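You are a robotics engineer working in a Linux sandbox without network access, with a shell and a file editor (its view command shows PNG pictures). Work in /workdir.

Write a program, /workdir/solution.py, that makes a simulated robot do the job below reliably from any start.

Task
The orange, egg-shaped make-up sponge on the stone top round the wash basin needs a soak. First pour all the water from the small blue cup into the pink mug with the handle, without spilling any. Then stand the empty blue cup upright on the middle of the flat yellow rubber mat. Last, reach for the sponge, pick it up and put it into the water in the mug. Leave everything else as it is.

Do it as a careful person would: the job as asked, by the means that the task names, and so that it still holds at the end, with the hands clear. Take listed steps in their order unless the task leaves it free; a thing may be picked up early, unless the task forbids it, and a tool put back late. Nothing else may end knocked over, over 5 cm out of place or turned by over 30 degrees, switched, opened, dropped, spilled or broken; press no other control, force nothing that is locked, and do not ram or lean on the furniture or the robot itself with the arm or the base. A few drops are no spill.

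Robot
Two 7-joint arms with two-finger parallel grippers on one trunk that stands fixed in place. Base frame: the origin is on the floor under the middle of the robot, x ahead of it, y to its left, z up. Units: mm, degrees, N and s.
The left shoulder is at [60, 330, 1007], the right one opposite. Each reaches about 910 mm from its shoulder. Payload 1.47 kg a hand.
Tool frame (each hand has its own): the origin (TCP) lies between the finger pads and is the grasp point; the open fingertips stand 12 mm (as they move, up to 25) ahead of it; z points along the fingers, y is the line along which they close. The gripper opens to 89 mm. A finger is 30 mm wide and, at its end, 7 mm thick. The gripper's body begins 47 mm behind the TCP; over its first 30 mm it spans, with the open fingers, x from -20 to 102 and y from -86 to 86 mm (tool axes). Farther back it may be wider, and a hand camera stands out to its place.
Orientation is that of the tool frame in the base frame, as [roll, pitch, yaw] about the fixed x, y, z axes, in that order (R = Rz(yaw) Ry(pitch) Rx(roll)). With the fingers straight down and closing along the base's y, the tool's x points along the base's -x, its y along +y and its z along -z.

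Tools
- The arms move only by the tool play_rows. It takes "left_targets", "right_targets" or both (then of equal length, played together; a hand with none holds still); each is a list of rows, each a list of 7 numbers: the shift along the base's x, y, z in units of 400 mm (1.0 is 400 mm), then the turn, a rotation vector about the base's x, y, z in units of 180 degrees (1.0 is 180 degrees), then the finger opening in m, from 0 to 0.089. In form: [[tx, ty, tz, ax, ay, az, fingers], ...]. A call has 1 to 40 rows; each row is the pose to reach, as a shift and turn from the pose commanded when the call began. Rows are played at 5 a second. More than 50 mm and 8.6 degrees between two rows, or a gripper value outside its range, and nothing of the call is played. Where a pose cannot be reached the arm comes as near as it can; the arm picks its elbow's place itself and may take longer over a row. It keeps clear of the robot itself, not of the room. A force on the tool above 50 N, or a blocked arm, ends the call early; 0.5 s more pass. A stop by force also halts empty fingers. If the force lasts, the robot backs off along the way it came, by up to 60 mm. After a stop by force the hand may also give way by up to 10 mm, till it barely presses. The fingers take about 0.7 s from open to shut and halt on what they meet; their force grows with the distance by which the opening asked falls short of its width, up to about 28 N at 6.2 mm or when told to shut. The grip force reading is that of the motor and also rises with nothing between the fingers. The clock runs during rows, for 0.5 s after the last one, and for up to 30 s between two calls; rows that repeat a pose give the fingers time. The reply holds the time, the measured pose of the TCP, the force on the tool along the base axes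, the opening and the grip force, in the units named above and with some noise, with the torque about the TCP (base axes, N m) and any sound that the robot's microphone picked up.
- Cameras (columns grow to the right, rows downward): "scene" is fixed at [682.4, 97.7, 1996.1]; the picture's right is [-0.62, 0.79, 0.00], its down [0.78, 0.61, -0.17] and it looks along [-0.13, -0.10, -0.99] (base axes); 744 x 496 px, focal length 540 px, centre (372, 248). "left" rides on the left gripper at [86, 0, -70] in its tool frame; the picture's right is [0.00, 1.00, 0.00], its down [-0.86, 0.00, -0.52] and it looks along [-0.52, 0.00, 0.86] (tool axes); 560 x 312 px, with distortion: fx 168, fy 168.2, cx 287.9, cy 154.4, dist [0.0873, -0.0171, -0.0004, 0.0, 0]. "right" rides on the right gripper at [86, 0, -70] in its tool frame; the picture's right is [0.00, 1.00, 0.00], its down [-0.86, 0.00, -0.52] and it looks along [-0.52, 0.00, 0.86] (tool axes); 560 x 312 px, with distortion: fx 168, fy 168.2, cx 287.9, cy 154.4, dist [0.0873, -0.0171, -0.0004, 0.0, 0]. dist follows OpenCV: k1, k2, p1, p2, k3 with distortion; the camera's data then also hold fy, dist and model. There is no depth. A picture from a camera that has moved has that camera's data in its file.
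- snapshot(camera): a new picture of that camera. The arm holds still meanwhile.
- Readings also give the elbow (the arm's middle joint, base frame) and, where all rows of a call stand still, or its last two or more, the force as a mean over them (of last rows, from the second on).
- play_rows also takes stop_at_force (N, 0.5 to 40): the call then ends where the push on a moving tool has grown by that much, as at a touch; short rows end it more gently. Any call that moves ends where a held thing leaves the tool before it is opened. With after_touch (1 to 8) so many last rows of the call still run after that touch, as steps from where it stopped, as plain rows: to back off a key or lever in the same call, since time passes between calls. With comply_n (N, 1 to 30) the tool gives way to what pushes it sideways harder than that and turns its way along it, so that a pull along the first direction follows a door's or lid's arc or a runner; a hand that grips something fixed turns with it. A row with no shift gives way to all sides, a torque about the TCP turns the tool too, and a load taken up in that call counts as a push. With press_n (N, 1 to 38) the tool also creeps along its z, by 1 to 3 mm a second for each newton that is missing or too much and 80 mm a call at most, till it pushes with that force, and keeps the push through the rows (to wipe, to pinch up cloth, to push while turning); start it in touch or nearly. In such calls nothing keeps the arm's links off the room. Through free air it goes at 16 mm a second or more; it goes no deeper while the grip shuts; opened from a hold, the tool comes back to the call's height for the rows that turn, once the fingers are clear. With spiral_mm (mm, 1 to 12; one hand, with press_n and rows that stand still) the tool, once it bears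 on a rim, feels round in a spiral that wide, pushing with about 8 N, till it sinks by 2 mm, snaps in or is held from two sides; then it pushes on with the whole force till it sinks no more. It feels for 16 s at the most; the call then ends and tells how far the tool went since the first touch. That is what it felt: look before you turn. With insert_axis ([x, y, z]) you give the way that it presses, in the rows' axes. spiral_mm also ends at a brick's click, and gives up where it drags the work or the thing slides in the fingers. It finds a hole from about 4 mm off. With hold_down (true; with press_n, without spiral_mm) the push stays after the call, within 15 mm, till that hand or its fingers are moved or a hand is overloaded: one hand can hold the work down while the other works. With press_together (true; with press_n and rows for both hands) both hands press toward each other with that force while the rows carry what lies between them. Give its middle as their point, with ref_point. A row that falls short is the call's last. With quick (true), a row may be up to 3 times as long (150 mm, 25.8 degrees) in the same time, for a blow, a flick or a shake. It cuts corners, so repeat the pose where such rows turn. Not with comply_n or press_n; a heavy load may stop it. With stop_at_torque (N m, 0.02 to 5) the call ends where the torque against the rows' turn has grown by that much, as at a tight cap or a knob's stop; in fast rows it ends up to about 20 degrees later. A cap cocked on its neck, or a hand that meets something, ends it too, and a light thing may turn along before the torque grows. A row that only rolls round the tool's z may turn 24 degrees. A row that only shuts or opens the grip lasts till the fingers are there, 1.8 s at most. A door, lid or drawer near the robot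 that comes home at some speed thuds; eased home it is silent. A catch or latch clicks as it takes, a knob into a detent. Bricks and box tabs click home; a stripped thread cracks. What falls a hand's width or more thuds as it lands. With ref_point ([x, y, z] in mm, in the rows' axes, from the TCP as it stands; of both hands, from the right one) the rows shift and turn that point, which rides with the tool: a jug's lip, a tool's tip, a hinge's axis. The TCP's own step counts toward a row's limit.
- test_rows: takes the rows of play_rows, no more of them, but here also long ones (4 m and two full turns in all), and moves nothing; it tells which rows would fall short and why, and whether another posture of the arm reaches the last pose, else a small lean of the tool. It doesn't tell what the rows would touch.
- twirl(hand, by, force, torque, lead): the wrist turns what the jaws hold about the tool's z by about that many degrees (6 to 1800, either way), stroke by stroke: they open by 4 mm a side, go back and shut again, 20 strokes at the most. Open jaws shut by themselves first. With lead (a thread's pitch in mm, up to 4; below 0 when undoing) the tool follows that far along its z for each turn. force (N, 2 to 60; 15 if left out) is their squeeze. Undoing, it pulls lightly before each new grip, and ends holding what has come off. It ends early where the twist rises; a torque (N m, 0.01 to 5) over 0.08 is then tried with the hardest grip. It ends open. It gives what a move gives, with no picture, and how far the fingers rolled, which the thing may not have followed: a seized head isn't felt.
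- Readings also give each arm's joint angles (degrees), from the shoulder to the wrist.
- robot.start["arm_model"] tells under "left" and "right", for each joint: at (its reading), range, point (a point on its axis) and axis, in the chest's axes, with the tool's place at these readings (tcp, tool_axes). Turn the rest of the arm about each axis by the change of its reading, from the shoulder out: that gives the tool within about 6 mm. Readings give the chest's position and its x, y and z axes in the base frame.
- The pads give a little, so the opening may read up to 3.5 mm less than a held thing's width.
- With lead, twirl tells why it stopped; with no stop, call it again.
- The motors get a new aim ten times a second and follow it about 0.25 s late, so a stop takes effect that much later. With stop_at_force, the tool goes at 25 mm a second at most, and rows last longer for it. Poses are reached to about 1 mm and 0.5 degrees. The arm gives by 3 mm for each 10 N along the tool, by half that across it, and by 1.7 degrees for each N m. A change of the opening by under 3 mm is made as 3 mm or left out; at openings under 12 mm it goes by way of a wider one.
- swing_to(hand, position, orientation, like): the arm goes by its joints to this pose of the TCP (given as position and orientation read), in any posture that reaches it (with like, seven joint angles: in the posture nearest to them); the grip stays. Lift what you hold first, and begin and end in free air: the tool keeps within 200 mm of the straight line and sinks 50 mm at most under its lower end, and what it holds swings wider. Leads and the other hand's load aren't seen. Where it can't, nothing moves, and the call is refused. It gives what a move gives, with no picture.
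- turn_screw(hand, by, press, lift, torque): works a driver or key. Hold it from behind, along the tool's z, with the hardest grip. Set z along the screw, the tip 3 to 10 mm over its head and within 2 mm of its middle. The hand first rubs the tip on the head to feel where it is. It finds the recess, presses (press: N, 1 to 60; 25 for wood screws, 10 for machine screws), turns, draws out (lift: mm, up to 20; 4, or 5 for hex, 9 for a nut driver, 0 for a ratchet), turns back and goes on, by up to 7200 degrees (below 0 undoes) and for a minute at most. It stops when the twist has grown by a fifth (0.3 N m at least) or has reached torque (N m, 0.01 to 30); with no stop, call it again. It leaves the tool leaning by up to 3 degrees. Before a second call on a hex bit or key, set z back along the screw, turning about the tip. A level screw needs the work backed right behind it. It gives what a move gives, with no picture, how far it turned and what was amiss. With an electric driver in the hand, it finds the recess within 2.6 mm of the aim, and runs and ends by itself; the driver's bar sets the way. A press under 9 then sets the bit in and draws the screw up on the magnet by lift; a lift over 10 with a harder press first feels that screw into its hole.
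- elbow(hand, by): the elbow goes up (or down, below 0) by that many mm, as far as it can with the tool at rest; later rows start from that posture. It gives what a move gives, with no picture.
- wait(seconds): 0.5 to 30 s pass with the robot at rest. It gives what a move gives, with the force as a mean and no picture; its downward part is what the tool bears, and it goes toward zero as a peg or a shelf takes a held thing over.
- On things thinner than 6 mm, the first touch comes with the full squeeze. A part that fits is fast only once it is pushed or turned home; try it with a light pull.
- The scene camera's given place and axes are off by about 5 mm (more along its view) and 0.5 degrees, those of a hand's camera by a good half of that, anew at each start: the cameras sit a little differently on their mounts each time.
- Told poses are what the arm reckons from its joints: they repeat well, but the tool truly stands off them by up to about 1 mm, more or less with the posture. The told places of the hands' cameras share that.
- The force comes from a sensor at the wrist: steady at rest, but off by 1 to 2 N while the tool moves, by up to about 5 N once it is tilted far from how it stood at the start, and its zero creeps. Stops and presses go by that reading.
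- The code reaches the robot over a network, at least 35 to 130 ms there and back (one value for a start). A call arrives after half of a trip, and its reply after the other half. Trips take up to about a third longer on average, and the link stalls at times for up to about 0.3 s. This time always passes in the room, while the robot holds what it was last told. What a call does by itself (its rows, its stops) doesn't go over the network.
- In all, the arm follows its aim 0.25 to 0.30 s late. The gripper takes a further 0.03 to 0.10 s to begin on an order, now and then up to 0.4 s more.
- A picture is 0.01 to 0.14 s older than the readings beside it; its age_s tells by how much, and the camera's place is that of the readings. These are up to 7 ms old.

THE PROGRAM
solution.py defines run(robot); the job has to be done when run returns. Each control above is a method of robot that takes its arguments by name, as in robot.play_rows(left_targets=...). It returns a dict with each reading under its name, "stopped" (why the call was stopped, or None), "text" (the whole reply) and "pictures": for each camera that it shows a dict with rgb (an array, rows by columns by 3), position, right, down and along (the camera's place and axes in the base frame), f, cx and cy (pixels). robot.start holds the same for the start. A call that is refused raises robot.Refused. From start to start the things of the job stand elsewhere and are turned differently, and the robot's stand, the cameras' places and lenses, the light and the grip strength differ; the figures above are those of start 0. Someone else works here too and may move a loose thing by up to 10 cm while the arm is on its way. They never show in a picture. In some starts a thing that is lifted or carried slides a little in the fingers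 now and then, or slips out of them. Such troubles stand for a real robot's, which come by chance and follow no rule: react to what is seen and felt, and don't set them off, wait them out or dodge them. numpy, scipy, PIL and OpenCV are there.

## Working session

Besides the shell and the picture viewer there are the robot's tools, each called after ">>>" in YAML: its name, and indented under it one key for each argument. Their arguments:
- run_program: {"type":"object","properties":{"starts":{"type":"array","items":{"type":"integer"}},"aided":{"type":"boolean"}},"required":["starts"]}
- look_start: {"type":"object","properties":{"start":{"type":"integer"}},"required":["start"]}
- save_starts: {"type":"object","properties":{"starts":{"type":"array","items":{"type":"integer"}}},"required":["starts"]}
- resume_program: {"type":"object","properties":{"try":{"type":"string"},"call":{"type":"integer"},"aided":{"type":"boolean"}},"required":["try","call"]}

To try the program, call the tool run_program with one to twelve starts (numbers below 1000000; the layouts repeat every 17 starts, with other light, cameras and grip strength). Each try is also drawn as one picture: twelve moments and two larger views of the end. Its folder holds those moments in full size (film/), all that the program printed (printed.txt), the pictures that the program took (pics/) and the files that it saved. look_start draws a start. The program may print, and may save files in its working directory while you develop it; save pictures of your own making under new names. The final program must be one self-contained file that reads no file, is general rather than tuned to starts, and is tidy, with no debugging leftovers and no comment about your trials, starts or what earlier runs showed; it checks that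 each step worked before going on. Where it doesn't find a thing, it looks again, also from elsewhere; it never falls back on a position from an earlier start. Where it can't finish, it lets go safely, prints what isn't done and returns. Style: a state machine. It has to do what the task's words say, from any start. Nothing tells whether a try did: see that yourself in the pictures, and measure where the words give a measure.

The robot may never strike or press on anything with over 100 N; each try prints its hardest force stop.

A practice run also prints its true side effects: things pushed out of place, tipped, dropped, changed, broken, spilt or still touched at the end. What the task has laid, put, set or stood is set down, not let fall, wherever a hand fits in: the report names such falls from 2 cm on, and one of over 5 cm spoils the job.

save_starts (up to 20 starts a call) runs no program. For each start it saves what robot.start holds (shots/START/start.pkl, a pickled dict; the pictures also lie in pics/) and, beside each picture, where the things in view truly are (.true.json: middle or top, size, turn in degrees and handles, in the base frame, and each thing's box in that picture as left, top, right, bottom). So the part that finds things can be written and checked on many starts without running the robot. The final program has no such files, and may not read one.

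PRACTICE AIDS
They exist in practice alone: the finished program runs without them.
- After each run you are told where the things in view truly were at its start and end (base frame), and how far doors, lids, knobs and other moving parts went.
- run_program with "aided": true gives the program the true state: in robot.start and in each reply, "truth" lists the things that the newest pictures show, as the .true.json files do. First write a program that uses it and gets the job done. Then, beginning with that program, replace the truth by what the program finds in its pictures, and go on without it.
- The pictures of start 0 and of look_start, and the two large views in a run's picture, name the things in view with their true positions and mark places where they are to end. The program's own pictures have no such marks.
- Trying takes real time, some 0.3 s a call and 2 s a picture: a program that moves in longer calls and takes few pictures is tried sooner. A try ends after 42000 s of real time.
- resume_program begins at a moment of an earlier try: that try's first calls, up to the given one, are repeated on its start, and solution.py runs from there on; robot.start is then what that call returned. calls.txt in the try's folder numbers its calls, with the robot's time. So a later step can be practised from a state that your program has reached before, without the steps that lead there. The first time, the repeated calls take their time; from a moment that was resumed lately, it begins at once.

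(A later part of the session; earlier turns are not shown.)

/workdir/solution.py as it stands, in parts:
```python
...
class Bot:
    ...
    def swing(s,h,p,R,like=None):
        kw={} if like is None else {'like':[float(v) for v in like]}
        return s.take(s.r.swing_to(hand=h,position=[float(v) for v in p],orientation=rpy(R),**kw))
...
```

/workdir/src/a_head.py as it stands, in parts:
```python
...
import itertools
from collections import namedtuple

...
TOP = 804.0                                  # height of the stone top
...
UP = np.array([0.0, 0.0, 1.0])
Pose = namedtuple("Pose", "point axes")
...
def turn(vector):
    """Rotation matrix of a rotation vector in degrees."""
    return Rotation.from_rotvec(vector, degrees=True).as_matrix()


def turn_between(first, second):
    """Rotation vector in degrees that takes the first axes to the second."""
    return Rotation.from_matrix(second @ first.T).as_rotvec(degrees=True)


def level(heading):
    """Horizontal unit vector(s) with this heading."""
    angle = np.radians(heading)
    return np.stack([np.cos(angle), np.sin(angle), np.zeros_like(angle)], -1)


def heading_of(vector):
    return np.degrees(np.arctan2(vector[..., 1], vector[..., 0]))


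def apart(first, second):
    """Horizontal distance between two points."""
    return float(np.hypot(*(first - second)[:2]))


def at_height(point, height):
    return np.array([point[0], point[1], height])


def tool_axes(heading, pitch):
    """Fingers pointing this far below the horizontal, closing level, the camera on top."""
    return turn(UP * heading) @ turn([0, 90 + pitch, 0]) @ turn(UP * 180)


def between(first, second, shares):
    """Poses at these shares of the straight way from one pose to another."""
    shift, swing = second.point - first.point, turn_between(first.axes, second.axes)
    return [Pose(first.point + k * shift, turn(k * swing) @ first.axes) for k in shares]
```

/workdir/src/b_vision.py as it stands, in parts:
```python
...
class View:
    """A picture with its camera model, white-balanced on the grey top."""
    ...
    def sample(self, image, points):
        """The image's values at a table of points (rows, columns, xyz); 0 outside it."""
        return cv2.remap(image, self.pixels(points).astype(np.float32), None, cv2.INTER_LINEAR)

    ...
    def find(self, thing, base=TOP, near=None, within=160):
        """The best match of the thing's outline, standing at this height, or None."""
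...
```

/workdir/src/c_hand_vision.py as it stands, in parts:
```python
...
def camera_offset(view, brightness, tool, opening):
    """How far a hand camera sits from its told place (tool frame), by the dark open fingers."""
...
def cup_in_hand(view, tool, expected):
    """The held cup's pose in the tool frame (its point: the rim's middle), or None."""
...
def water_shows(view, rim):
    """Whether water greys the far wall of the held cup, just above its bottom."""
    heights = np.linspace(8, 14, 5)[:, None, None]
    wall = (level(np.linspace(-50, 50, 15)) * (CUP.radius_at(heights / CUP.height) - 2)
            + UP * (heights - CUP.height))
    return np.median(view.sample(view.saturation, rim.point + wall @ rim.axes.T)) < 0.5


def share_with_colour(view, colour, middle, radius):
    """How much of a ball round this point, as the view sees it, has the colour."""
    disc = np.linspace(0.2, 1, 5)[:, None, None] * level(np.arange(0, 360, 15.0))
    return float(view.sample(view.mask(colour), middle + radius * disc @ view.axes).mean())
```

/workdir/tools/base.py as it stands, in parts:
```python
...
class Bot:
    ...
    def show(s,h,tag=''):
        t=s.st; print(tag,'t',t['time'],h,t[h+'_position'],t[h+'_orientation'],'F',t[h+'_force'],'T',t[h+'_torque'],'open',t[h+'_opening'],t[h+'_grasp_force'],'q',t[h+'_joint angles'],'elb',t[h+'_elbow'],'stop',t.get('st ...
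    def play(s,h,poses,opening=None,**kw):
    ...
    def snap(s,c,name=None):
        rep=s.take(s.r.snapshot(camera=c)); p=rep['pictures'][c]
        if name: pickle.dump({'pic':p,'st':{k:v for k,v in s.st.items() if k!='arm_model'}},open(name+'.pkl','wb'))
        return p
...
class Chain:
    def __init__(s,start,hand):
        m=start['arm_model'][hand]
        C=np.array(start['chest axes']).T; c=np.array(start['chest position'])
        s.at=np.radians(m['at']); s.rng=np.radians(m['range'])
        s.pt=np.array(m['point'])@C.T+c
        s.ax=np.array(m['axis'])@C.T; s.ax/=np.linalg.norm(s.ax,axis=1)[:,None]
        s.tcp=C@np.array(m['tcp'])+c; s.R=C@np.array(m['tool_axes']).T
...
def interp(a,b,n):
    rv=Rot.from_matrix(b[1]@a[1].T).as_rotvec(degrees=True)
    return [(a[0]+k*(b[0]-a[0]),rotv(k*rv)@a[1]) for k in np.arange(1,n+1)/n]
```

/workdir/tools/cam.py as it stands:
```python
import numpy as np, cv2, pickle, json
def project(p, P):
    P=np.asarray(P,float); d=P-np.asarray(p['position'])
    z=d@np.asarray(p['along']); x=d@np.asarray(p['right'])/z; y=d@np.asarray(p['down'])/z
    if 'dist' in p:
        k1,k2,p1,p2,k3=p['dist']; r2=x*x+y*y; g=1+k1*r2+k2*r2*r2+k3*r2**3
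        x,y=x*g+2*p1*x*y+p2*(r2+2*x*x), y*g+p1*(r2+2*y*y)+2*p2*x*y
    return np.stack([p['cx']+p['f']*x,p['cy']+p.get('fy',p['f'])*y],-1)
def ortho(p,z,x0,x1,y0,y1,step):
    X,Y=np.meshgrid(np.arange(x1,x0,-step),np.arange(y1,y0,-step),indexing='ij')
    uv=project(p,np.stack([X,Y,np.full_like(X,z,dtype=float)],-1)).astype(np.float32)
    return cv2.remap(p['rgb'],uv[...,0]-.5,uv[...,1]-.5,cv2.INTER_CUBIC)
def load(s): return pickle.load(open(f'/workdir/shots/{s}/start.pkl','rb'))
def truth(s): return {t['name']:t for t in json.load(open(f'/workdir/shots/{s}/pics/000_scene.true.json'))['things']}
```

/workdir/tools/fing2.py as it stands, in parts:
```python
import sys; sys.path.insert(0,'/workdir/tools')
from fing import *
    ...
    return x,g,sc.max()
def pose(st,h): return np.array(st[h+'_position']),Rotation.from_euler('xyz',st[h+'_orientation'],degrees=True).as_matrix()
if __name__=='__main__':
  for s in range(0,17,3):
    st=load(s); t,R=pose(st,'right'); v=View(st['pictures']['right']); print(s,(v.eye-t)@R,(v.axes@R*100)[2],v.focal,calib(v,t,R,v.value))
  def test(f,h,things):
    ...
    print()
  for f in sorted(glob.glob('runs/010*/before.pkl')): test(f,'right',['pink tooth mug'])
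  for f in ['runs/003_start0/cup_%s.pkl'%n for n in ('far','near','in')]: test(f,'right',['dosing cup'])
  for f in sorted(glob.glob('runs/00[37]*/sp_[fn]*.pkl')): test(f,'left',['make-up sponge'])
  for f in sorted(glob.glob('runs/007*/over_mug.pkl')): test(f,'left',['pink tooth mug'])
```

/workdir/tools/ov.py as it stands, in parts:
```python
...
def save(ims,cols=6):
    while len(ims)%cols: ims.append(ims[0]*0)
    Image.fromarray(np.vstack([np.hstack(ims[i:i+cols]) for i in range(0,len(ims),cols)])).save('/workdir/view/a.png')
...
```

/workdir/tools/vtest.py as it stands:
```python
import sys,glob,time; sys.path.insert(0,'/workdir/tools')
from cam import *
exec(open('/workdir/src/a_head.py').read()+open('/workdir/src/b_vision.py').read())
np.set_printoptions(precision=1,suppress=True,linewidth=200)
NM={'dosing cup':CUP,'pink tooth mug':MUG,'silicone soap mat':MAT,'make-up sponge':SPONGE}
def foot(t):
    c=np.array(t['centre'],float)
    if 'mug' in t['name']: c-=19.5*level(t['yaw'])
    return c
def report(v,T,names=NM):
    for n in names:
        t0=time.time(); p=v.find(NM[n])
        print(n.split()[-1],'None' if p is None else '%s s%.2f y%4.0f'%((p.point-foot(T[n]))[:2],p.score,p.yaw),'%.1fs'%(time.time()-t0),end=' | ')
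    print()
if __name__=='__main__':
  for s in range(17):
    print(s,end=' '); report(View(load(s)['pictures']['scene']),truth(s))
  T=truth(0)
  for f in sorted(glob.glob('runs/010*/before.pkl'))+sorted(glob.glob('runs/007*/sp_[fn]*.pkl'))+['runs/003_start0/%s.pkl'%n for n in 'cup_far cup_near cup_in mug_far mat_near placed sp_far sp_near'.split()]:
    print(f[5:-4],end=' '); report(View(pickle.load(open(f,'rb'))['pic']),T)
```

```bash
cd /workdir && python3 - <<'E'
s=open('src/a_head.py').read()
s=s.replace('''def between(first''','''def compose(frame, pose):
    """A pose that is given in a frame, told in that frame's parent."""
    return Pose(frame.point + frame.axes @ pose.point, frame.axes @ pose.axes)


def carrier(wanted, held):
    """The tool pose that brings a thing, held so in the tool frame, to the wanted pose."""
    axes = wanted.axes @ held.axes.T
    return Pose(wanted.point - axes @ held.point, axes)


def backed(pose, distance, rise=0.0):
    """The pose drawn back along the fingers and then raised."""
    return Pose(pose.point - distance * pose.axes[:, 2] + rise * UP, pose.axes)


def lifted(pose, height):
    """The pose raised to this height, if it is lower."""
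    return Pose(at_height(pose.point, max(height, pose.point[2])), pose.axes)


def span(first, second):
    """Distance and angle between two poses."""
    return np.array([np.linalg.norm(second.point - first.point),
                     np.linalg.norm(turn_between(first.axes, second.axes))])


def between(first''')
open('src/a_head.py','w').write(s)
E
cat > src/d_arm.py <<'E'

# ---------------------------------------------------------------- arms

OPEN = 89.0
SIDE = {"left": 1, "right": -1}


class Setback(Exception):
    """A step went wrong and may be tried again."""


class Chain:
    """An arm's kinematics, to foresee whether and how it follows a path."""

    ELBOW_BEND = (42, 174)    # neither stretched nor folded up
    ELBOW_OUT = 430           # the walls are near

    def __init__(self, start, hand):
        model = start["arm_model"][hand]
        chest = Pose(np.array(start["chest position"]), np.array(start["chest axes"]).T)
        self.zero = np.radians(model["at"])
        self.limits = np.radians(np.array(model["range"]) + [4, -4]).T
        self.limits[:, 3] = np.radians(self.ELBOW_BEND)
        self.points = chest.point + np.array(model["point"]) @ chest.axes.T
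        self.axes = np.array(model["axis"]) @ chest.axes.T
        self.axes /= np.linalg.norm(self.axes, axis=1, keepdims=True)
        self.tool = compose(chest, Pose(np.array(model["tcp"]), np.array(model["tool_axes"]).T))

    def forward(self, joints):
        """The tool's pose, and a point on and the axis of each joint."""
        turns = Rotation.from_rotvec(self.axes * (joints - self.zero)[:, None]).as_matrix()
        link, points, axes = Pose(np.zeros(3), np.eye(3)), [], []
        for point, axis, rotation in zip(self.points, self.axes, turns):
            points.append(link.point + link.axes @ point)
            axes.append(link.axes @ axis)
            link = compose(link, Pose(point - rotation @ point, rotation))
        return compose(link, self.tool), np.array(points), np.array(axes)

    def step_to(self, pose, joints):
        """Joints that reach a nearby pose with the least motion, or None."""
        for _ in range(8):
            tool, points, axes = self.forward(joints)
            error = np.r_[(pose.point - tool.point) / 300,
                          np.radians(turn_between(tool.axes, pose.axes))]
            if np.linalg.norm(error) < 2e-3:
                in_range = np.all((self.limits[0] < joints) & (joints < self.limits[1]))
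                return joints if in_range and abs(points[3, 1]) < self.ELBOW_OUT else None
            jacobian = np.hstack([np.cross(axes, tool.point - points) / 300, axes]).T
            joints = joints + jacobian.T @ np.linalg.solve(
                jacobian @ jacobian.T + 1e-3 * np.eye(6), error)
        return None

    def follow(self, joints, waypoints):
        """The joints at each waypoint of a path of straight legs, or None if it can't be done."""
        pose, postures = self.forward(joints)[0], []
        for waypoint in waypoints:
            count = int(np.max(span(pose, waypoint) / [35, 9])) + 1
            for pose in between(pose, waypoint, np.arange(1, count + 1) / count):
                before, joints = joints, self.step_to(pose, joints)
                if joints is None or np.abs(joints - before).max() > np.radians(30):
                    return None
            postures.append(joints)
        return np.array(postures)


class Arm:
    """One arm with its gripper and camera."""

    REST_POSTURE = [0, -35, 0, 145, 0, 35, 0]

    def __init__(self, robot, hand):
        self.robot, self.hand = robot, hand
        self.readings = robot.start
        self.chain = Chain(robot.start, hand)
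        self.shoulder = self.chain.points[0]
        self.rest = Pose(self.shoulder + [330, 0, 90], tool_axes(0, 60))
        self.command = min(OPEN, self.opening)
        self.brightest, self.camera_shift = 0, np.zeros(3)
        self._calibrate(robot.start["pictures"].get(hand))

    def _reading(self, name):
        return self.readings[f"{self.hand}_{name}"]

    @property
    def pose(self):
        axes = Rotation.from_euler("xyz", self._reading("orientation"), degrees=True).as_matrix()
        return Pose(np.array(self._reading("position"), float), axes)

    @property
    def joints(self):
        return np.radians(self._reading("joint angles"))

    @property
    def opening(self):
        return self._reading("opening")

    @property
    def squeeze(self):
        return self._reading("grasp_force")

    def heading_to(self, point):
        return float(heading_of(point - self.shoulder))

    def first_path(self, paths, what):
        """The first of these paths that the arm can follow from where it is."""
        for path in paths:
            if self.chain.follow(self.joints, path) is not None:
                return path
        raise Setback(f"the {self.hand} arm can't reach {what}")

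    def play(self, poses, **options):
        """Play poses as rows. Tells whether a touch that was asked for ended them."""
        for first in range(0, len(poses), 40):
            start = self.pose
            rows = [[*map(float, (pose.point - start.point) / 400),
                     *map(float, turn_between(start.axes, pose.axes) / 180), self.command / 1000]
                    for pose in poses[first:first + 40]]
            self.readings = self.robot.play_rows(**{f"{self.hand}_targets": rows}, **options)
            stopped = self.readings["stopped"]
            if stopped and "stop_at_force" in options and "force" in stopped:
                return True
            if stopped:
                raise Setback(stopped)
            if np.any(span(self.pose, poses[first + len(rows) - 1]) > [8, 5]):
                raise Setback(f"the {self.hand} hand fell short of its aim")
        return False

    def move(self, *waypoints, speed=200.0, rate=38.0, **options):
        """Go through waypoints in straight legs, easing in and out of each."""
        poses, pose = [], self.pose
        for waypoint in waypoints:
            extent = span(pose, waypoint)
            if np.any(extent > 0.5):
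                count = max(2, int(np.ceil(2.5 * np.pi * np.max(extent / [speed, rate]))))
                shares = (1 - np.cos(np.pi * np.arange(1, count + 1) / count)) / 2
                poses += between(pose, waypoint, shares)
                pose = waypoint
        return self.play(poses, **options)

    def grip(self, opening):
        self.command = opening
        self.play([self.pose] * 3)

    def wait(self, seconds):
        self.readings = self.robot.wait(seconds=seconds)

    def park(self):
        """Swing, from a pose in free air, to the resting pose beside the trunk."""
        if np.any(span(self.pose, self.rest) > 5):
            angles = Rotation.from_matrix(self.rest.axes).as_euler("xyz", degrees=True)
            self.readings = self.robot.swing_to(hand=self.hand, position=self.rest.point.tolist(),
                                                orientation=angles.tolist(), like=self.REST_POSTURE)
            if self.readings["stopped"]:
                raise Setback(self.readings["stopped"])

    def look(self):
        self.readings = self.robot.snapshot(camera=self.hand)
        picture = self.readings["pictures"][self.hand]
        self._calibrate(picture)
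        return View(picture, self.pose.axes @ self.camera_shift)

    def _calibrate(self, picture):
        """Every new background behind the fully open fingers makes their outline plainer."""
        if picture is not None and self.opening > OPEN - 1.5:
            view = View(picture)
            self.brightest = np.maximum(self.brightest, view.value)
            self.camera_shift = camera_offset(view, self.brightest, self.pose, self.opening)

E
cat > src/e_plan.py <<'E'

# ---------------------------------------------------------------- planning

RIM = TOP + MUG.height
CARRY_HEIGHT = RIM + 50      # of the TCP: whatever the hand holds then clears the mug
HANDLE_REACH = 80.0          # from the mug's axis; kept clear on all sides where that can be done
SWERVES = (0, 15, -15, 30, -30, 45, -45, 60, -60)

CUP_PITCH = 25.0
CUP_GRIP_HEIGHT = 31.0
CUP_AS_TAKEN = Pose(tool_axes(0, CUP_PITCH).T @ UP * (CUP.height - CUP_GRIP_HEIGHT),
                    tool_axes(0, CUP_PITCH).T)

SPONGE_OPENING, SPONGE_SQUEEZED = 60.0, 24.0
SPONGE_AHEAD = 13.0          # of the TCP, so that it is held near the fingertips


def tip_reach(opening):
    """How far the fingertips stand ahead of the TCP."""
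    return float(np.interp(opening, [0, 30, 55, OPEN], [25, 23.5, 20, 12]))


def gripper_points(opening):
    """Points on the outside of the fingers, the body and the camera, in the tool frame."""
    half, tip = opening / 2, tip_reach(opening)
    sections = [(15, half + 7, tip), (15, half + 13, tip - 20), (10, half + 17, tip - 46),
                (12, half + 33, tip - 61), (20, min(half + 50, 86), tip - 68), (38, 52, -60),
                (38, 52, -100)]
    points = [(width * x, reach * y, z) for width, reach, z in sections
              for x in (-1, 1) for y in (-1, 0, 1)]
    points += [(x, y, -68) for x in (60, 82, 104) for y in (-13, 13)]
    points += [(-55, y, -85) for y in (-30, 0, 30)]
    return np.array(points)


def clearance(poses, opening, middle, radius, height):
    """The gripper's least distance, over these poses, from an upright cylinder."""
    shape = gripper_points(opening)
    points = np.vstack([pose.point + shape @ pose.axes.T for pose in poses])
    sideways = np.linalg.norm(points[:, :2] - middle[:2], axis=1) - radius
    return float(np.maximum(sideways, points[:, 2] - height).min())


def crowding(pose, opening, mug):
    """A cost for coming in to this pose near the mug; infinite if that would touch its body."""
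    way_in = [backed(pose, distance) for distance in (0, 25, 50, 75, 110)]
    if clearance(way_in, opening, mug, MUG.radius, RIM) < 6:
        return np.inf
    return 3 * max(0, 6 - clearance(way_in, opening, mug, HANDLE_REACH, RIM - 8))


def cup_poses(arm, foot, held, mug):
    """Tool poses at which the held cup stands upright on this point, the best first."""
    rim, heading = foot + UP * CUP.height, arm.heading_to(foot)
    poses = [carrier(Pose(rim, turn(UP * (heading + swerve))), held) for swerve in SWERVES]
    costs = [abs(swerve) + crowding(pose, OPEN, mug) for swerve, pose in zip(SWERVES, poses)]
    return [poses[i] for i in np.argsort(costs, kind="stable") if np.isfinite(costs[i])]


def sponge_width(sponge, closing):
    """The sponge's width along the line on which the fingers close."""
    axes = np.array([level(sponge.yaw), level(sponge.yaw + 90), UP])
    return 2 * float(np.linalg.norm(SPONGE.half_axes * (axes @ closing)))


def sponge_poses(arm, sponge, mug):
    """Tool poses that take the sponge, the best first: upright and across its waist."""
    middle, heading = sponge.point + UP * SPONGE.height / 2, arm.heading_to(sponge.point)
    leans = [np.zeros(3)] + [tilt * level(heading - 90 + swerve) for tilt in (12, 24, 36, 48, 60)
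                             for swerve in (0, 20, -20, 40, -40, 90, -90, 180)]
    options = []
    for lean, twist in itertools.product(leans, range(0, 360, 15)):
        axes = turn(lean) @ tool_axes(sponge.yaw + twist, 90)
        slope = np.degrees(np.arcsin(abs(axes[2, 1])))
        point = middle - SPONGE_AHEAD * axes[:, 2]
        lowest = min((point + gripper_points(opening) @ axes.T)[:, 2].min()
                     for opening in (SPONGE_OPENING, SPONGE_SQUEEZED))
        pose = backed(Pose(point, axes), max(0, TOP + 3 - lowest) / -axes[2, 2])
        shortfall = np.linalg.norm(pose.point - point)
        if slope > 22 or shortfall > 7:
            continue
        roll = abs((sponge.yaw + twist - heading + 180) % 360 - 180)
        cost = (0.4 * np.linalg.norm(lean) + slope + 3 * shortfall + 0.05 * roll
                + 6 * (sponge_width(sponge, axes[:, 1]) - 2 * SPONGE.half_axes[1])
                + crowding(pose, SPONGE_OPENING, mug))
        options.append((cost, pose))
    return [pose for cost, pose in sorted(options, key=lambda pair: pair[0]) if np.isfinite(cost)]


class Pour:
    """A way to tip the cup over the mug.

    The water leaves between the fingers, a little to one side (spout), and the hand turns
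    about the vertical meanwhile (sweep), which keeps the wrist away from its pole.
    """

    START, END = 5.0, 108.0
    LIP_SHORT = 8.0           # of the mug's axis, as the stream carries on
    LIP_HEIGHT = ([0, 20, 45, 70, 90, 110], [80, 76, 58, 36, 22, 20])   # over the rim, by tilt

    def __init__(self, mug, held, heading, spout, sweep):
        self.mug, self.held = mug, held
        self.heading, self.spout, self.sweep = heading, spout, sweep

    def pose(self, tilt):
        heading = self.heading + self.sweep * tilt
        axes = turn(UP * heading) @ turn(tilt * level(self.spout + 90))
        lip = (at_height(self.mug, RIM + np.interp(tilt, *self.LIP_HEIGHT))
               - self.LIP_SHORT * level(heading + self.spout))
        return carrier(Pose(lip - CUP.radius * axes @ level(self.spout), axes), self.held)

    def poses(self, step):
        """One even motion that eases in: a stream that stalls runs down the cup's outside."""
        tilts, stride = [self.START], 0.0
        while tilts[-1] < self.END:
            stride = min(step, stride + 1.4)
            tilts.append(min(self.END, tilts[-1] + stride))
        return [self.pose(tilt) for tilt in tilts]


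def plan_pour(arm, joints, mug, held):
    """The pour that the arm can follow most evenly from this posture, or None."""
    best, least, tilts = None, 2.4, np.linspace(Pour.START, Pour.END, 15)
    for spout, side, swerve in itertools.product((28, 40), (1, -1), (-20, 0, 20)):
        for sweep in (0, 0.15, 0.3, 0.45, 0.6):
            pour = Pour(mug, held, arm.heading_to(mug) + side * swerve, side * spout, side * sweep)
            postures = arm.chain.follow(joints, [pour.pose(tilt) for tilt in tilts])
            if postures is not None:
                haste = np.degrees(np.abs(np.diff(postures, axis=0))).max() / (tilts[1] - tilts[0])
                cost = haste + 0.03 * (spout - 28)
                if cost < least:
                    best, least = pour, cost
    return best

E
cat > tools/ptest.py <<'E'
import sys,glob,time; sys.path.insert(0,'/workdir/tools')
from cam import *
exec(''.join(open(f).read() for f in sorted(glob.glob('/workdir/src/[a-e]_*.py'))))
np.set_printoptions(precision=1,suppress=True,linewidth=200)
class R: pass
def arms(s):
    r=R(); r.start=load(s); out={}
    for h in SIDE:
        a=Arm(r,h); q=np.radians(a.REST_POSTURE); q=a.chain.follow(q,[a.rest])[-1]
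        a.readings=dict(a.readings); a.readings[h+'_joint angles']=np.degrees(q); out[h]=a
    return out
def foot(t):
    c=np.array(t['centre'],float); c[2]=TOP
    if 'mug' in t['name']: c-=19.5*level(t['yaw'])
    return c
if __name__=='__main__':
  for s in range(17):
    A=arms(s); T=truth(s); mug=foot(T['pink tooth mug']); cup=foot(T['dosing cup']); print(s,end=' ')
    if s==0: print([np.degrees(a.joints) for a in A.values()])
    for h,a in A.items():
        t0=time.time(); p=plan_pour(a,a.joints,mug,CUP_AS_TAKEN)
        print(h,'%.0f'%apart(mug,a.shoulder),p and (round(p.heading-a.heading_to(mug)),p.spout,p.sweep),'%.1fs'%(time.time()-t0),end=' ')
        sw=[a.chain.follow(a.joints,[backed(g,60,130),backed(g,70),g]) is not None for g in cup_poses(a,cup,CUP_AS_TAKEN,mug)]
        print('cup %.0f'%apart(cup,a.shoulder),''.join('01'[k] for k in sw),end=' | ')
    a=A['left']; sp=View(a.robot.start['pictures']['scene']).find(SPONGE); sp=sp._replace(point=foot(T['make-up sponge'])); t0=time.time()
    P=sponge_poses(a,sp,mug)
    for i,g in enumerate(P):
        if a.chain.follow(a.joints,[backed(g,150),backed(g,70),g]) is not None: break
    print('sponge %.0f mug %.0f i%d/%d tilt %.0f slope %.0f w %.0f crowd %.0f z %.0f %.1fs'%(apart(sp.point,a.shoulder),apart(sp.point,mug),i,len(P),np.degrees(np.arccos(-g.axes[2,2])),np.degrees(np.arcsin(g.axes[2,1])),sponge_width(sp,g.axes[:,1]),crowding(g,60,mug),g.point[2],time.time()-t0))
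E
python3 tools/ptest.py
```

```text
0 [array([ -0. , -54.1,   0. , 148.4,  -0. ,  55.7,   0. ]), array([  0. , -54.1,   0. , 148.5,   0. ,  55.7,   0. ])]
left 547 (20, 28, 0.15) 0.7s cup 623 1111110 | right 756 (20, 28, 0.45) 0.8s cup 586 101010101 | sponge 637 mug 176 i0/334 tilt 0 slope 0 w 41 crowd 0 z 834 0.1s
1 left 633 (20, 28, 0.45) 0.6s cup 656 111101010 | right 824 (20, 40, 0.45) 0.8s cup 561 101010101 | sponge 802 mug 190 i30/329 tilt 24 slope -1 w 42 crowd 0 z 835 0.4s
2 left 590 (20, 28, 0.45) 0.6s cup 605 110101010 | right 893 None 0.7s cup 602 101010101 | sponge 723 mug 141 i20/212 tilt 12 slope 8 w 42 crowd 12 z 835 0.3s
3 left 656 (20, 28, 0.3) 0.8s cup 973 000000000 | right 533 (-20, -28, -0.15) 0.7s cup 669 100010101 | sponge 720 mug 515 i4/340 tilt 12 slope 2 w 41 crowd 0 z 834 0.2s
4 left 550 (20, 28, 0.15) 0.8s cup 725 110111001 | right 628 (-20, -28, -0.3) 1.0s cup 499 101010101 | sponge 789 mug 364 i25/332 tilt 24 slope 1 w 41 crowd 0 z 835 0.4s
5 left 606 (20, 28, 0.45) 0.7s cup 643 111101010 | right 791 (20, 28, 0.6) 0.9s cup 549 101010101 | sponge 736 mug 175 i4/324 tilt 12 slope 3 w 41 crowd 0 z 834 0.2s
6 left 546 (20, 28, 0.15) 0.7s cup 623 1111 | right 664 (-20, -28, -0.3) 0.9s cup 573 101001011 | sponge 618 mug 159 i0/308 tilt 0 slope 0 w 42 crowd 0 z 834 0.1s
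7 left 590 (20, 28, 0) 0.6s cup 690 110111010 | right 708 (-20, -28, -0.45) 0.7s cup 485 101010101 | sponge 739 mug 217 i3/345 tilt 12 slope 1 w 41 crowd 0 z 834 0.2s
8 left 566 (20, 28, 0.15) 0.7s cup 640 111111 | right 729 (-20, -28, -0.6) 0.7s cup 574 101010101 | sponge 630 mug 255 i0/336 tilt 0 slope 0 w 41 crowd 0 z 834 0.2s
9 left 606 (20, 28, 0.3) 0.8s cup 676 111 | right 596 (-20, -28, 0) 0.7s cup 522 0101001 | sponge 809 mug 404 i32/340 tilt 24 slope -3 w 41 crowd 0 z 836 0.4s
10 left 593 (20, 28, 0) 0.7s cup 603 111110 | right 749 (20, 28, 0.45) 0.8s cup 616 101010101 | sponge 736 mug 212 i3/340 tilt 12 slope -2 w 41 crowd 0 z 834 0.2s
11 left 574 (20, 28, 0.15) 0.7s cup 720 1111 | right 570 (-20, -28, -0.15) 0.7s cup 531 10100011 | sponge 808 mug 495 i111/348 tilt 36 slope -4 w 42 crowd 0 z 836 1.2s
12 left 528 (20, 28, 0.3) 0.8s cup 670 110101010 | right 823 (20, 40, 0.6) 1.2s cup 550 101010101 | sponge 647 mug 119 i3/101 tilt 0 slope 0 w 50 crowd 10 z 834 0.2s
13 left 682 (20, 28, 0.45) 0.7s cup 641 111101010 | right 836 None 0.8s cup 561 101010101 | sponge 701 mug 177 i13/332 tilt 12 slope -7 w 41 crowd 0 z 835 0.3s
14 left 554 (20, 28, 0.15) 0.8s cup 741 010111101 | right 646 (-20, -28, -0.3) 0.9s cup 535 101010101 | sponge 662 mug 293 i0/348 tilt 0 slope 0 w 41 crowd 0 z 834 0.1s
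15 left 542 (20, 28, 0.15) 0.7s cup 716 110111011 | right 752 (20, 28, 0.45) 0.8s cup 535 101010101 | sponge 674 mug 166 i0/317 tilt 0 slope 0 w 41 crowd 0 z 834 0.1s
16 left 539 (20, 28, 0.15) 0.7s cup 603 11111 | right 727 (-20, -28, -0.6) 0.7s cup 615 101010101 | sponge 642 mug 186 i0/340 tilt 0 slope 0 w 41 crowd 0 z 834 0.1s
```

```bash
cd /workdir && cat > tools/v2.py <<'E'
import sys; sys.path.insert(0,'/workdir/tools')
from ov import *
ims=[]
for s in (0,1,4,6,11,14):
    p=load(s)['pictures']['scene']; im=ortho(p,0,-500,1100,-200,1400,4).copy()
    for y in (400,600,800): cv2.line(im,(int((1400-y)/4),0),(int((1400-y)/4),400),(0,255,0),1)
    for x in (0,400): cv2.line(im,(0,int((1100-x)/4)),(400,int((1100-x)/4)),(0,255,0),1)
    cv2.putText(im,str(s)+str(np.round(p['position'])),(5,15),0,.5,(255,0,0),2); ims.append(im)
save(ims,3)
E
python3 tools/v2.py
```

```text
(no output)
```

View /workdir/view/a.png

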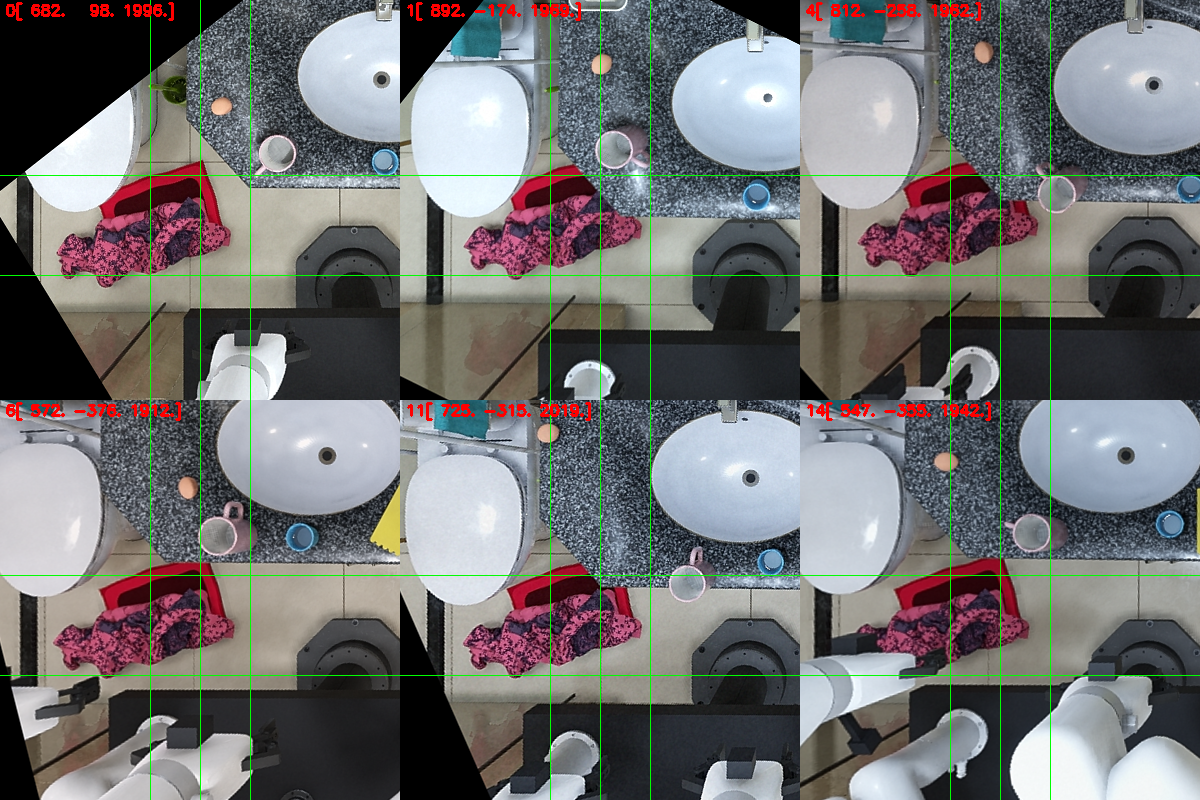

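```bash
cd /workdir && python3 - <<'E'
s=open('src/d_arm.py').read()
s=s.replace('''    ELBOW_BEND = (42, 174)    # neither stretched nor folded up
    ELBOW_OUT = 430           # the walls are near
''','''    ELBOW_BEND = (42, 174)      # neither stretched nor folded up
    ELBOW_LEAST = (-15, -430)   # x and y: there are walls behind the robot and on its right
''').replace("return joints if in_range and abs(points[3, 1]) < self.ELBOW_OUT else None","return joints if in_range and np.all(points[3, :2] > self.ELBOW_LEAST) else None")
s=s.replace('''        return np.array(postures)

''','''        return np.array(postures)

    def plain_posture(self, pose):
        """Joints for a pose that points away from the shoulder: elbow up, nothing twisted."""
        heading = heading_of(pose.point - self.points[0]) * self.axes[0, 2]
        pitch = np.degrees(np.arctan2(-pose.axes[2, 2], pose.axes[2, 0]))
        postures = self.follow(np.radians([heading, 15, 0, 125, 0, pitch - 50, 0]), [pose])
        return None if postures is None else postures[-1]

''')
s=s.replace('''    REST_POSTURE = [0, -35, 0, 145, 0, 35, 0]

''','').replace('''        self.rest = Pose(self.shoulder + [330, 0, 90], tool_axes(0, 60))
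''','''        heading = REST_HEADING[hand]
        self.rest = Pose(at_height(self.shoulder + 330 * level(heading), 1120), tool_axes(heading, 100))
''').replace('SIDE = {"left": 1, "right": -1}','REST_HEADING = {"left": 20.0, "right": 3.0}')
a=s.index('    def park(self):'); b=s.index('    def look(self):')
s=s[:a]+'''    def swing(self, pose):
        """Go by the joints, through free air, to a plain posture."""
        posture = self.chain.plain_posture(pose)
        if posture is None:
            raise Setback(f"the {self.hand} arm has no posture for its aim")
        if np.abs(posture - self.joints).max() > np.radians(3):
            angles = Rotation.from_matrix(pose.axes).as_euler("xyz", degrees=True)
            self.readings = self.robot.swing_to(hand=self.hand, position=pose.point.tolist(),
                                                orientation=angles.tolist(),
                                                like=np.degrees(posture).tolist())
            if self.readings["stopped"]:
                raise Setback(self.readings["stopped"])

'''+s[b:]
open('src/d_arm.py','w').write(s)

s=open('src/c_hand_vision.py').read()
s='''
def handle_heading(view, mug):
    """Which way the mug's handle points, or None if it doesn't stand out."""
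    headings, mask = np.arange(0, 360, 6.0), view.mask(MUG.colour)
    bars = mug + UP * (MUG.height - 15) + level(headings)[:, None] * np.linspace(50, 72, 6)[:, None]
    aside = 14 * level(headings + 90)[:, None]
    scores = np.mean(view.sample(mask, bars) - np.maximum(view.sample(mask, bars + aside),
                                                          view.sample(mask, bars - aside)), 1)
    return headings[np.argmax(scores)] if scores.max() > 0.3 else None

'''+s
open('src/c_hand_vision.py','w').write(s)

s=open('src/e_plan.py').read()
a=s.index('def crowding('); b=s.index('def cup_poses')
s=s[:a]+'''def crowding(pose, opening, mug):
    """A cost for coming in to this pose near the mug; infinite if that would touch it.

    The mug's yaw is its handle's heading; where that is unknown, all sides are shunned.
    """
    way_in = [backed(pose, distance) for distance in (0, 25, 50, 75, 110)]
    room = clearance(way_in, opening, mug.point, MUG.radius, RIM)
    if mug.yaw is None:
        intrusion = 6 - clearance(way_in, opening, mug.point, HANDLE_REACH, RIM - 8)
    else:
        handle = mug.point + (HANDLE_REACH - 22) * level(mug.yaw)
        room = min(room, clearance(way_in, opening, handle, 22, RIM - 8))
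        intrusion = 14 - room
    return np.inf if room < 6 else 3 * max(0, intrusion)


'''+s[b:]
s=s.replace("HANDLE_REACH = 80.0          # from the mug's axis; kept clear on all sides where that can be done","HANDLE_REACH = 80.0          # from the mug's axis")
open('src/e_plan.py','w').write(s)
E
cat > src/f_job.py <<'E'

# ---------------------------------------------------------------- the job

STEPS = ("pour the water into the mug", "stand the cup on the mat", "put the sponge into the mug")
POURED, STOOD, SOAKED = STEPS
STANDOFF = 70.0        # along the fingers, for the last look before a grasp
SWING_HEIGHT = 1000.0
TRIES = 5              # setbacks in one state before the job is given up


class Job:
    """The state machine: each state acts, checks what it did and returns the next state."""

    def __init__(self, robot):
        self.robot = robot
        self.left, self.right = Arm(robot, "left"), Arm(robot, "right")
        self.arm = self.right       # the arm at work
        self.holding = None         # the thing in its fingers
        self.held = CUP_AS_TAKEN    # how the cup sits in them
        self.places = {}
        self.done = set()

    def run(self):
        state, setbacks, visits = self.begin, Counter(), Counter()
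        while state is not None:
            visits[state] += 1
            try:
                state = state()
            except (Setback, self.robot.Refused) as trouble:
                print(f"{state.__name__}: {trouble}")
                setbacks[state] += 1
                state = None if setbacks[state] >= TRIES else self.recover
            if visits[state] >= 4 * TRIES:
                state = None
        self.finish()

    # ------------------------------------------------------------ states

    def begin(self):
        for arm in (self.left, self.right):
            arm.swing(arm.rest)
        return self.choose

    def choose(self):
        """With both hands empty and at rest, pick the next step and the arm for it."""
        scene = self.scene()
        if SOAKED in self.done and STOOD in self.done:
            return None
        mug = self.locate(MUG, scene)
        if POURED not in self.done:
            self.arm = self.right if self.pours_with_ease(self.right, mug.point) else self.left
        elif STOOD not in self.done:
            self.arm = self.right
        else:
            self.arm = self.left
            self.locate(SPONGE, scene)
            return self.take_sponge
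        self.locate(MAT, scene)
        self.locate(CUP, scene)
        return self.take_cup

    def take_cup(self):
        arm = self.arm
        self.hover(CUP, pitch=40, short=60)
        self.close_in(CUP, lambda cup: cup_poses(arm, cup.point, CUP_AS_TAKEN, self.places[MUG]))
        arm.grip(2 * CUP.radius + 3)
        arm.grip(2 * CUP.radius - 8)
        self.holding, self.held = CUP, CUP_AS_TAKEN
        self.check_cup()
        arm.move(backed(arm.pose, 0, 25), speed=60)
        self.check_cup()
        return self.stand_cup if POURED in self.done else self.pour

    def pour(self):
        arm = self.arm
        self.track(MUG, lambda mug: self.carrying_poses(mug, 150, CARRY_HEIGHT))
        self.check_cup()
        pour = plan_pour(arm, arm.joints, self.places[MUG].point, self.held)
        if pour is None:
            return self.put_cup_back
        start = pour.pose(pour.START)
        arm.move(start, speed=120)
        if not self.is_still_there(MUG) or self.check_cup(arm.look()) > 4:
            return self.pour
        arm.play(pour.poses(step=POUR_STEP))
        arm.wait(2)
        arm.play(pour.poses(step=6)[::-1])
        view = arm.look()
        self.check_cup(view)
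        if water_shows(view, compose(arm.pose, self.held)):
            raise Setback("there is water left in the cup")
        self.done.add(POURED)
        return self.stand_cup if arm is self.right else self.put_cup_back

    def put_cup_back(self):
        """Set the cup down where it was, for the other hand."""
        self.set_cup_down(self.places[CUP].point)
        self.park()
        return self.choose

    def stand_cup(self):
        mat = self.track(MAT, lambda mat: self.carrying_poses(mat, 60, TOP + 85))
        self.set_cup_down(mat.point + UP * MAT.height)
        view = self.arm.look()
        cup, mat = view.find(CUP, TOP + MAT.height, mat.point), view.find(MAT, near=mat.point)
        if cup is None or mat is None or apart(cup.point, mat.point) > 12:
            raise Setback("the cup doesn't stand on the middle of the mat")
        self.done.add(STOOD)
        self.park()
        return self.choose

    def take_sponge(self):
        arm = self.arm
        self.hover(SPONGE, pitch=60, short=90)
        arm.grip(SPONGE_OPENING)
        self.close_in(SPONGE, lambda sponge: sponge_poses(arm, sponge, self.places[MUG]))
        arm.grip(SPONGE_SQUEEZED)
        self.holding = SPONGE
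        arm.move(backed(arm.pose, STANDOFF), speed=80)
        self.check_sponge(arm.look())
        return self.soak

    def soak(self):
        arm = self.arm
        mug = self.track(MUG, self.poses_over_mug).point
        self.check_sponge(arm.look())
        axes = arm.pose.axes
        mouth = Pose(at_height(mug, RIM), axes)
        for depth, opening in RELEASES:
            arm.move(backed(mouth, 0, tip_reach(SPONGE_SQUEEZED) + 25), speed=60)
            arm.move(backed(mouth, tip_reach(opening) - depth), speed=25, stop_at_force=3)
            arm.grip(opening)
            arm.wait(0.7)
            arm.grip(SPONGE_SQUEEZED)
            arm.move(backed(mouth, 0, tip_reach(SPONGE_SQUEEZED) + 25), speed=60)
            if not self.sponge_is_held(arm.look()):
                break
        else:
            raise Setback("the sponge doesn't leave the fingers")
        self.holding = None
        self.check_soaked()
        self.done.add(SOAKED)
        self.park()
        return self.choose

    def recover(self):
        """After a setback, go on with what is in the hand, or begin the step anew."""
        arm = self.arm
        arm.wait(1)
        if self.holding is CUP and self.cup_is_gripped():
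            self.rise(CARRY_HEIGHT)
            return self.stand_cup if POURED in self.done else self.pour
        if self.holding is SPONGE and self.sponge_is_held(arm.look()):
            self.rise(CARRY_HEIGHT)
            return self.soak
        self.holding = None
        self.park()
        return self.begin

    def finish(self):
        """Let go of what is still held where it came from, and say what isn't done."""
        try:
            if self.holding is CUP:
                self.set_cup_down(self.places[CUP].point)
            elif self.holding is SPONGE:
                self.set_sponge_down()
            self.park()
        except (Setback, self.robot.Refused) as trouble:
            print(f"finish: {trouble}")
        for step in STEPS:
            print(f"{'done' if step in self.done else 'NOT DONE'}: {step}")

    # ------------------------------------------------------------ looking

    def scene(self):
        return View(self.robot.snapshot(camera="scene")["pictures"]["scene"])

    def note(self, thing, place, view):
        if thing is MUG:
            place = place._replace(yaw=handle_heading(view, place.point))
        self.places[thing] = place
        return place

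    def locate(self, thing, scene):
        """Find a thing anywhere on the top; what the scene camera misses, the hands look for."""
        place = scene.find(thing)
        if place is not None:
            return self.note(thing, place, scene)
        for arm, heading in ((self.left, -5), (self.right, 10), (self.left, -35), (self.right, 35)):
            arm.swing(Pose(at_height(arm.shoulder + 560 * level(heading), 1080), tool_axes(heading, 45)))
            view = arm.look()
            place = view.find(thing)
            arm.swing(arm.rest)
            if place is not None:
                return self.note(thing, place, view)
        raise Setback(f"the {thing.name} is nowhere to be seen")

    def inspect(self, thing):
        """Find a thing with the hand camera, and tell how far it is from where it was thought."""
        before = self.places[thing]
        place = self.arm.look().find(thing, near=before.point)
        if place is None:
            scene = self.scene()
            place = scene.find(thing)
            if place is None or apart(place.point, before.point) < 25:
                raise Setback(f"the {thing.name} doesn't show in the hand camera")
        if thing is MUG:
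            place = place._replace(yaw=before.yaw if apart(place.point, before.point) < 25 else None)
        self.places[thing] = place
        return apart(place.point, before.point)

    def is_still_there(self, thing):
        """For a thing that the hand hides: whether neither camera sees it somewhere else."""
        for view, tolerance in ((self.scene(), 35), (self.arm.look(), 12)):
            place = view.find(thing, near=self.places[thing].point)
            if place is not None and apart(place.point, self.places[thing].point) > tolerance:
                self.note(thing, place, view)
                return False
        return True

    def cup_is_gripped(self):
        return self.arm.opening > 2 * CUP.foot + 5 and self.arm.squeeze > 6

    def check_cup(self, view=None):
        """See how the cup sits in the fingers now; tells how far it has slid."""
        held = cup_in_hand(view or self.arm.look(), self.arm.pose, self.held)
        if held is None or not self.cup_is_gripped():
            raise Setback("the cup isn't in the hand as it should be")
        slide, self.held = span(self.held, held)[0], held
        return slide

    def sponge_is_held(self, view):
        between_tips = backed(self.arm.pose, -SPONGE_AHEAD).point
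        return share_with_colour(view, SPONGE.colour, between_tips, 10) > 0.4

    def check_sponge(self, view):
        if not self.sponge_is_held(view):
            raise Setback("the sponge isn't in the hand")

    def check_soaked(self):
        """Look straight down into the mug."""
        arm, mug = self.arm, self.places[MUG].point
        heading = arm.heading_to(mug)
        above = Pose(at_height(mug - 45 * level(heading), CARRY_HEIGHT), tool_axes(heading, 60))
        arm.move(*self.way_to([above], "the mug"))
        view = arm.look()
        place = view.find(MUG, near=mug)
        if place is None or share_with_colour(view, SPONGE.colour, place.point + UP * 25, 22) < 0.3:
            raise Setback("the sponge doesn't show in the mug")

    # ------------------------------------------------------------ moving

    def way_to(self, goals, what, then=lambda goal: []):
        """A path over the mug's height to the first goal in reach, with what is to follow."""
        here = self.arm.pose

        def path(goal):
            if apart(here.point, goal.point) < 30:
                return [goal, *then(goal)]
            return [lifted(here, CARRY_HEIGHT), lifted(goal, CARRY_HEIGHT), goal, *then(goal)]

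        return self.arm.first_path(map(path, goals), what)

    def rise(self, height):
        """Straight up; near the end of its reach the hand also draws back."""
        here = self.arm.pose
        inward = -level(self.arm.heading_to(here.point))
        goals = [lifted(Pose(here.point + shift * inward, here.axes), height) for shift in (0, 40, -40, 90)]
        reached = [goal for goal in goals if self.arm.chain.follow(self.arm.joints, [goal]) is not None]
        self.arm.move((reached or goals)[0])

    def park(self):
        self.rise(SWING_HEIGHT)
        self.arm.grip(OPEN)
        self.arm.swing(self.arm.rest)

    def hover(self, thing, pitch, short):
        """Swing the empty hand to a place above and short of the thing, and look at it."""
        arm, point = self.arm, self.places[thing].point
        heading, reach = arm.heading_to(point), np.clip(apart(point, arm.shoulder) - short, 440, 700)
        arm.swing(Pose(at_height(arm.shoulder + reach * level(heading), SWING_HEIGHT),
                       tool_axes(heading, pitch)))
        self.inspect(thing)

    def track(self, thing, viewpoints):
        """Go and look at a thing until it is seen where it was expected."""
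        for _ in range(TRIES):
            self.arm.move(*self.way_to(viewpoints(self.places[thing].point), f"the {thing.name}"),
                          speed=150)
            if self.inspect(thing) < 25:
                return self.places[thing]
        raise Setback(f"the {thing.name} doesn't stay in one place")

    def close_in(self, thing, grasps):
        """Bring the open fingers round a thing, following it if it is moved meanwhile."""
        arm = self.arm
        for _ in range(TRIES):
            before = self.places[thing]
            *way, grasp = self.way_to([backed(grasp, STANDOFF) for grasp in grasps(before)],
                                      f"the {thing.name}", lambda goal: [backed(goal, -STANDOFF)])
            arm.move(*way)
            if self.inspect(thing) > 10:
                continue
            grasp = Pose(grasp.point + self.places[thing].point - before.point, grasp.axes)
            arm.move(backed(grasp, STANDOFF), grasp, speed=90)
            try:
                if self.inspect(thing) < 7:
                    return
            except Setback:
                arm.move(backed(grasp, STANDOFF))
                raise
            arm.move(backed(grasp, STANDOFF))
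        raise Setback(f"the {thing.name} doesn't stay in one place")

    def pours_with_ease(self, arm, mug):
        """Whether the arm could pour even if the mug stood a little farther off."""
        heading = arm.heading_to(mug)
        ready = Pose(at_height(arm.shoulder + 550 * level(heading), CARRY_HEIGHT),
                     tool_axes(heading, CUP_PITCH))
        posture = arm.chain.plain_posture(ready)
        return (posture is not None
                and plan_pour(arm, posture, mug + 40 * level(heading), CUP_AS_TAKEN) is not None)

    def carrying_poses(self, point, short, height):
        """Poses with the cup upright from which the hand camera sees past it to this point."""
        headings = [self.arm.heading_to(point) + swerve for swerve in SWERVES]
        return [Pose(at_height(point - short * level(heading), height),
                     turn(UP * heading) @ self.held.axes.T) for heading in headings]

    def poses_over_mug(self, mug):
        heading = self.arm.heading_to(mug)
        mouths = [Pose(at_height(mug, RIM), tool_axes(heading, 90 - lean)) for lean in range(0, 50, 5)]
        return [backed(mouth, 70) for mouth in mouths]

    def set_cup_down(self, foot):
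        """Lower the cup onto this point till it bears, let go and draw back."""
        arm = self.arm
        self.check_cup()
        goals = [backed(pose, 0, 15) for pose in cup_poses(arm, foot, self.held, self.places[MUG])]
        *way, down, _ = self.way_to(goals, "the cup's place",
                                    lambda goal: [backed(goal, 0, -22), backed(goal, 100, -15)])
        arm.move(*way, speed=150)
        if not arm.move(down, speed=20, stop_at_force=3):
            raise Setback("nothing bears the cup")
        arm.grip(OPEN)
        self.holding = None
        arm.move(backed(arm.pose, 100), speed=120)

    def set_sponge_down(self):
        arm = self.arm
        goals = sponge_poses(arm, self.places[SPONGE], self.places[MUG])
        *way, down = self.way_to([backed(goal, STANDOFF) for goal in goals], "the sponge's place",
                                 lambda goal: [backed(goal, -STANDOFF)])
        arm.move(*way)
        arm.move(down, speed=25, stop_at_force=3)
        arm.grip(SPONGE_OPENING)
        self.holding = None
        arm.move(backed(arm.pose, STANDOFF))


def run(robot):
    Job(robot).run()
E
python3 - <<'E'
s=open('/workdir/src/a_head.py').read().replace("from collections import namedtuple","from collections import Counter, namedtuple"); open('/workdir/src/a_head.py','w').write(s)
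s=open('/workdir/src/e_plan.py').read()
s=s.replace('''SPONGE_AHEAD = 13.0          # of the TCP, so that it is held near the fingertips
''','''SPONGE_AHEAD = 13.0          # of the TCP, so that it is held near the fingertips
RELEASES = ((34, 39), (6, 47), (-3, 60))   # depth of the fingertips in the mug, opening that fits
POUR_STEP = 5.0
'''); open('/workdir/src/e_plan.py','w').write(s)
E
cat > tools/debug.py <<'E'


# ---- development logging (not part of the final program)
np.set_printoptions(precision=1, suppress=True, linewidth=200)
def _wrap(cls, name, fmt):
    old = getattr(cls, name)
    def new(self, *a, **k):
        r = old(self, *a, **k)
        t = fmt(self, a, k, r)
        if t: LOG.write(t + "\n"); LOG.flush()
        return r
    new.__name__ = name
    setattr(cls, name, new)
LOG = open("log.txt", "w")
_wrap(View, "find", lambda s, a, k, r: "   find %s %s: %s" % (a[0].name, "scene" if s.focal[0] > 300 else "hand", r and "%s yaw %.0f s%.2f" % (r.point[:2], r.yaw, r.score)))
_wrap(Arm, "grip", lambda s, a, k, r: "   grip %.0f -> %.1f %.1fN at %s F%s" % (a[0], s.opening, s.squeeze, s.pose.point, s._reading("force")))
_wrap(Arm, "move", lambda s, a, k, r: "   move t%.0f %s q%s %s" % (s.readings["time"], s.pose.point, np.degrees(s.joints).round().astype(int), "TOUCH" if r else ""))
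_wrap(Arm, "_calibrate", lambda s, a, k, r: "   cal %s %s" % (s.hand, s.camera_shift) if s.opening > 87 else None)
_wrap(Job, "check_cup", lambda s, a, k, r: "   held d%s tilt %.1f slide %.1f" % (CUP_AS_TAKEN.axes.T @ (s.held.point - CUP_AS_TAKEN.point), turn_between(CUP_AS_TAKEN.axes, s.held.axes)[1], r))
_wrap(Job, "note", lambda s, a, k, r: "   handle %s" % r.yaw if a[0] is MUG else None)
for _n in "begin choose take_cup pour put_cup_back stand_cup take_sponge soak recover".split():
    _wrap(Job, _n, lambda s, a, k, r, _n=_n: "END %s (%s) t%.0f" % (_n, s.arm.hand, s.arm.readings["time"]))
def _fn(name, fmt):
    old = globals()[name]
    def new(*a):
        r = old(*a); LOG.write("   %s %s\n" % (name, fmt(r))); LOG.flush(); return r
    globals()[name] = new
_fn("plan_pour", lambda r: r and (round(r.heading), r.spout, r.sweep))
_fn("share_with_colour", lambda r: "%.2f" % r)
_fn("water_shows", str)
E
cat > tools/build.sh <<'E'
#!/bin/bash
cd /workdir; cat src/[a-f]_*.py > final.py
if [ "$1" = final ]; then cp final.py solution.py; else cat final.py tools/debug.py $1 > solution.py; fi
python3 -m py_compile solution.py && wc -l solution.py
E
chmod +x tools/build.sh; tools/build.sh
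python3 - <<'E'
import sys; sys.path.insert(0,'/workdir/tools')
from cam import *
exec(open('/workdir/final.py').read())
for s in range(17):
    v=View(load(s)['pictures']['scene']); print(s,handle_heading(v,v.find(MUG).point),truth(s)['pink tooth mug']['yaw']%360,end=' | ')
class R: start=load(0)
for h in REST_HEADING:
    a=Arm(R,h); print(np.degrees(a.chain.plain_posture(a.rest)).round())
    for d,p in ((440,40),(700,40),(440,60),(700,60)):
        q=a.chain.plain_posture(Pose(at_height(a.shoulder+d*level(10.),1000),tool_axes(10,p))); print(d,p,None if q is None else np.degrees(q).round())
E
```

```text
1062 solution.py
0 138.0 135.0 | 1 240.0 236.0 | 2 186.0 180.0 | 3 72.0 76.0 | 4 42.0 45.0 | 5 198.0 196.0 | 6 348.0 349.0 | 7 None 202.0 | 8 204.0 197.0 | 9 186.0 190.0 | 10 72.0 75.0 | 11 None 353.0 | 12 222.0 217.0 | 13 120.0 122.0 | 14 72.0 73.0 | 15 66.0 71.0 | 16 198.0 194.0 | [-20. -19.   0. 109.   0. 100.   0.]
440 40 None
700 40 [-10.  20.  -0. 110.   0.  -0.   0.]
440 60 None
700 60 [-10.  24.  -0.  91.  -0.  35.   0.]
[  3. -19.   0. 109.   0. 100.   0.]
440 40 None
700 40 [ 10.  20.  -0. 110.   0.  -0.   0.]
440 60 None
700 60 [10. 24. -0. 91. -0. 35.  0.]
```

```bash
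cd /workdir && sed -i 's/- short, 440, 700)/- short, 500, 700)/' src/f_job.py && tools/build.sh && python3 - <<'E'
import sys; sys.path.insert(0,'/workdir/tools')
from cam import *
exec(open('/workdir/final.py').read())
class R: start=load(0)
a=Arm(R,'right')
for d,p in ((480,40),(500,40),(500,60)):
    q=a.chain.plain_posture(Pose(at_height(a.shoulder+d*level(10.),1000),tool_axes(10,p))); print(d,p,None if q is None else np.degrees(q).round())
E
wc -l src/*
```

```text
1062 solution.py
480 40 [ 10. -19.   0. 157.   0.  -8.  -0.]
500 40 [ 10. -15.   0. 153.   0.  -8.  -0.]
500 60 [ 10. -13.   0. 137.  -0.  26.   0.]
   88 src/a_head.py
  195 src/b_vision.py
   65 src/c_hand_vision.py
  178 src/d_arm.py
  144 src/e_plan.py
  362 src/f_job.py
 1032 total
```

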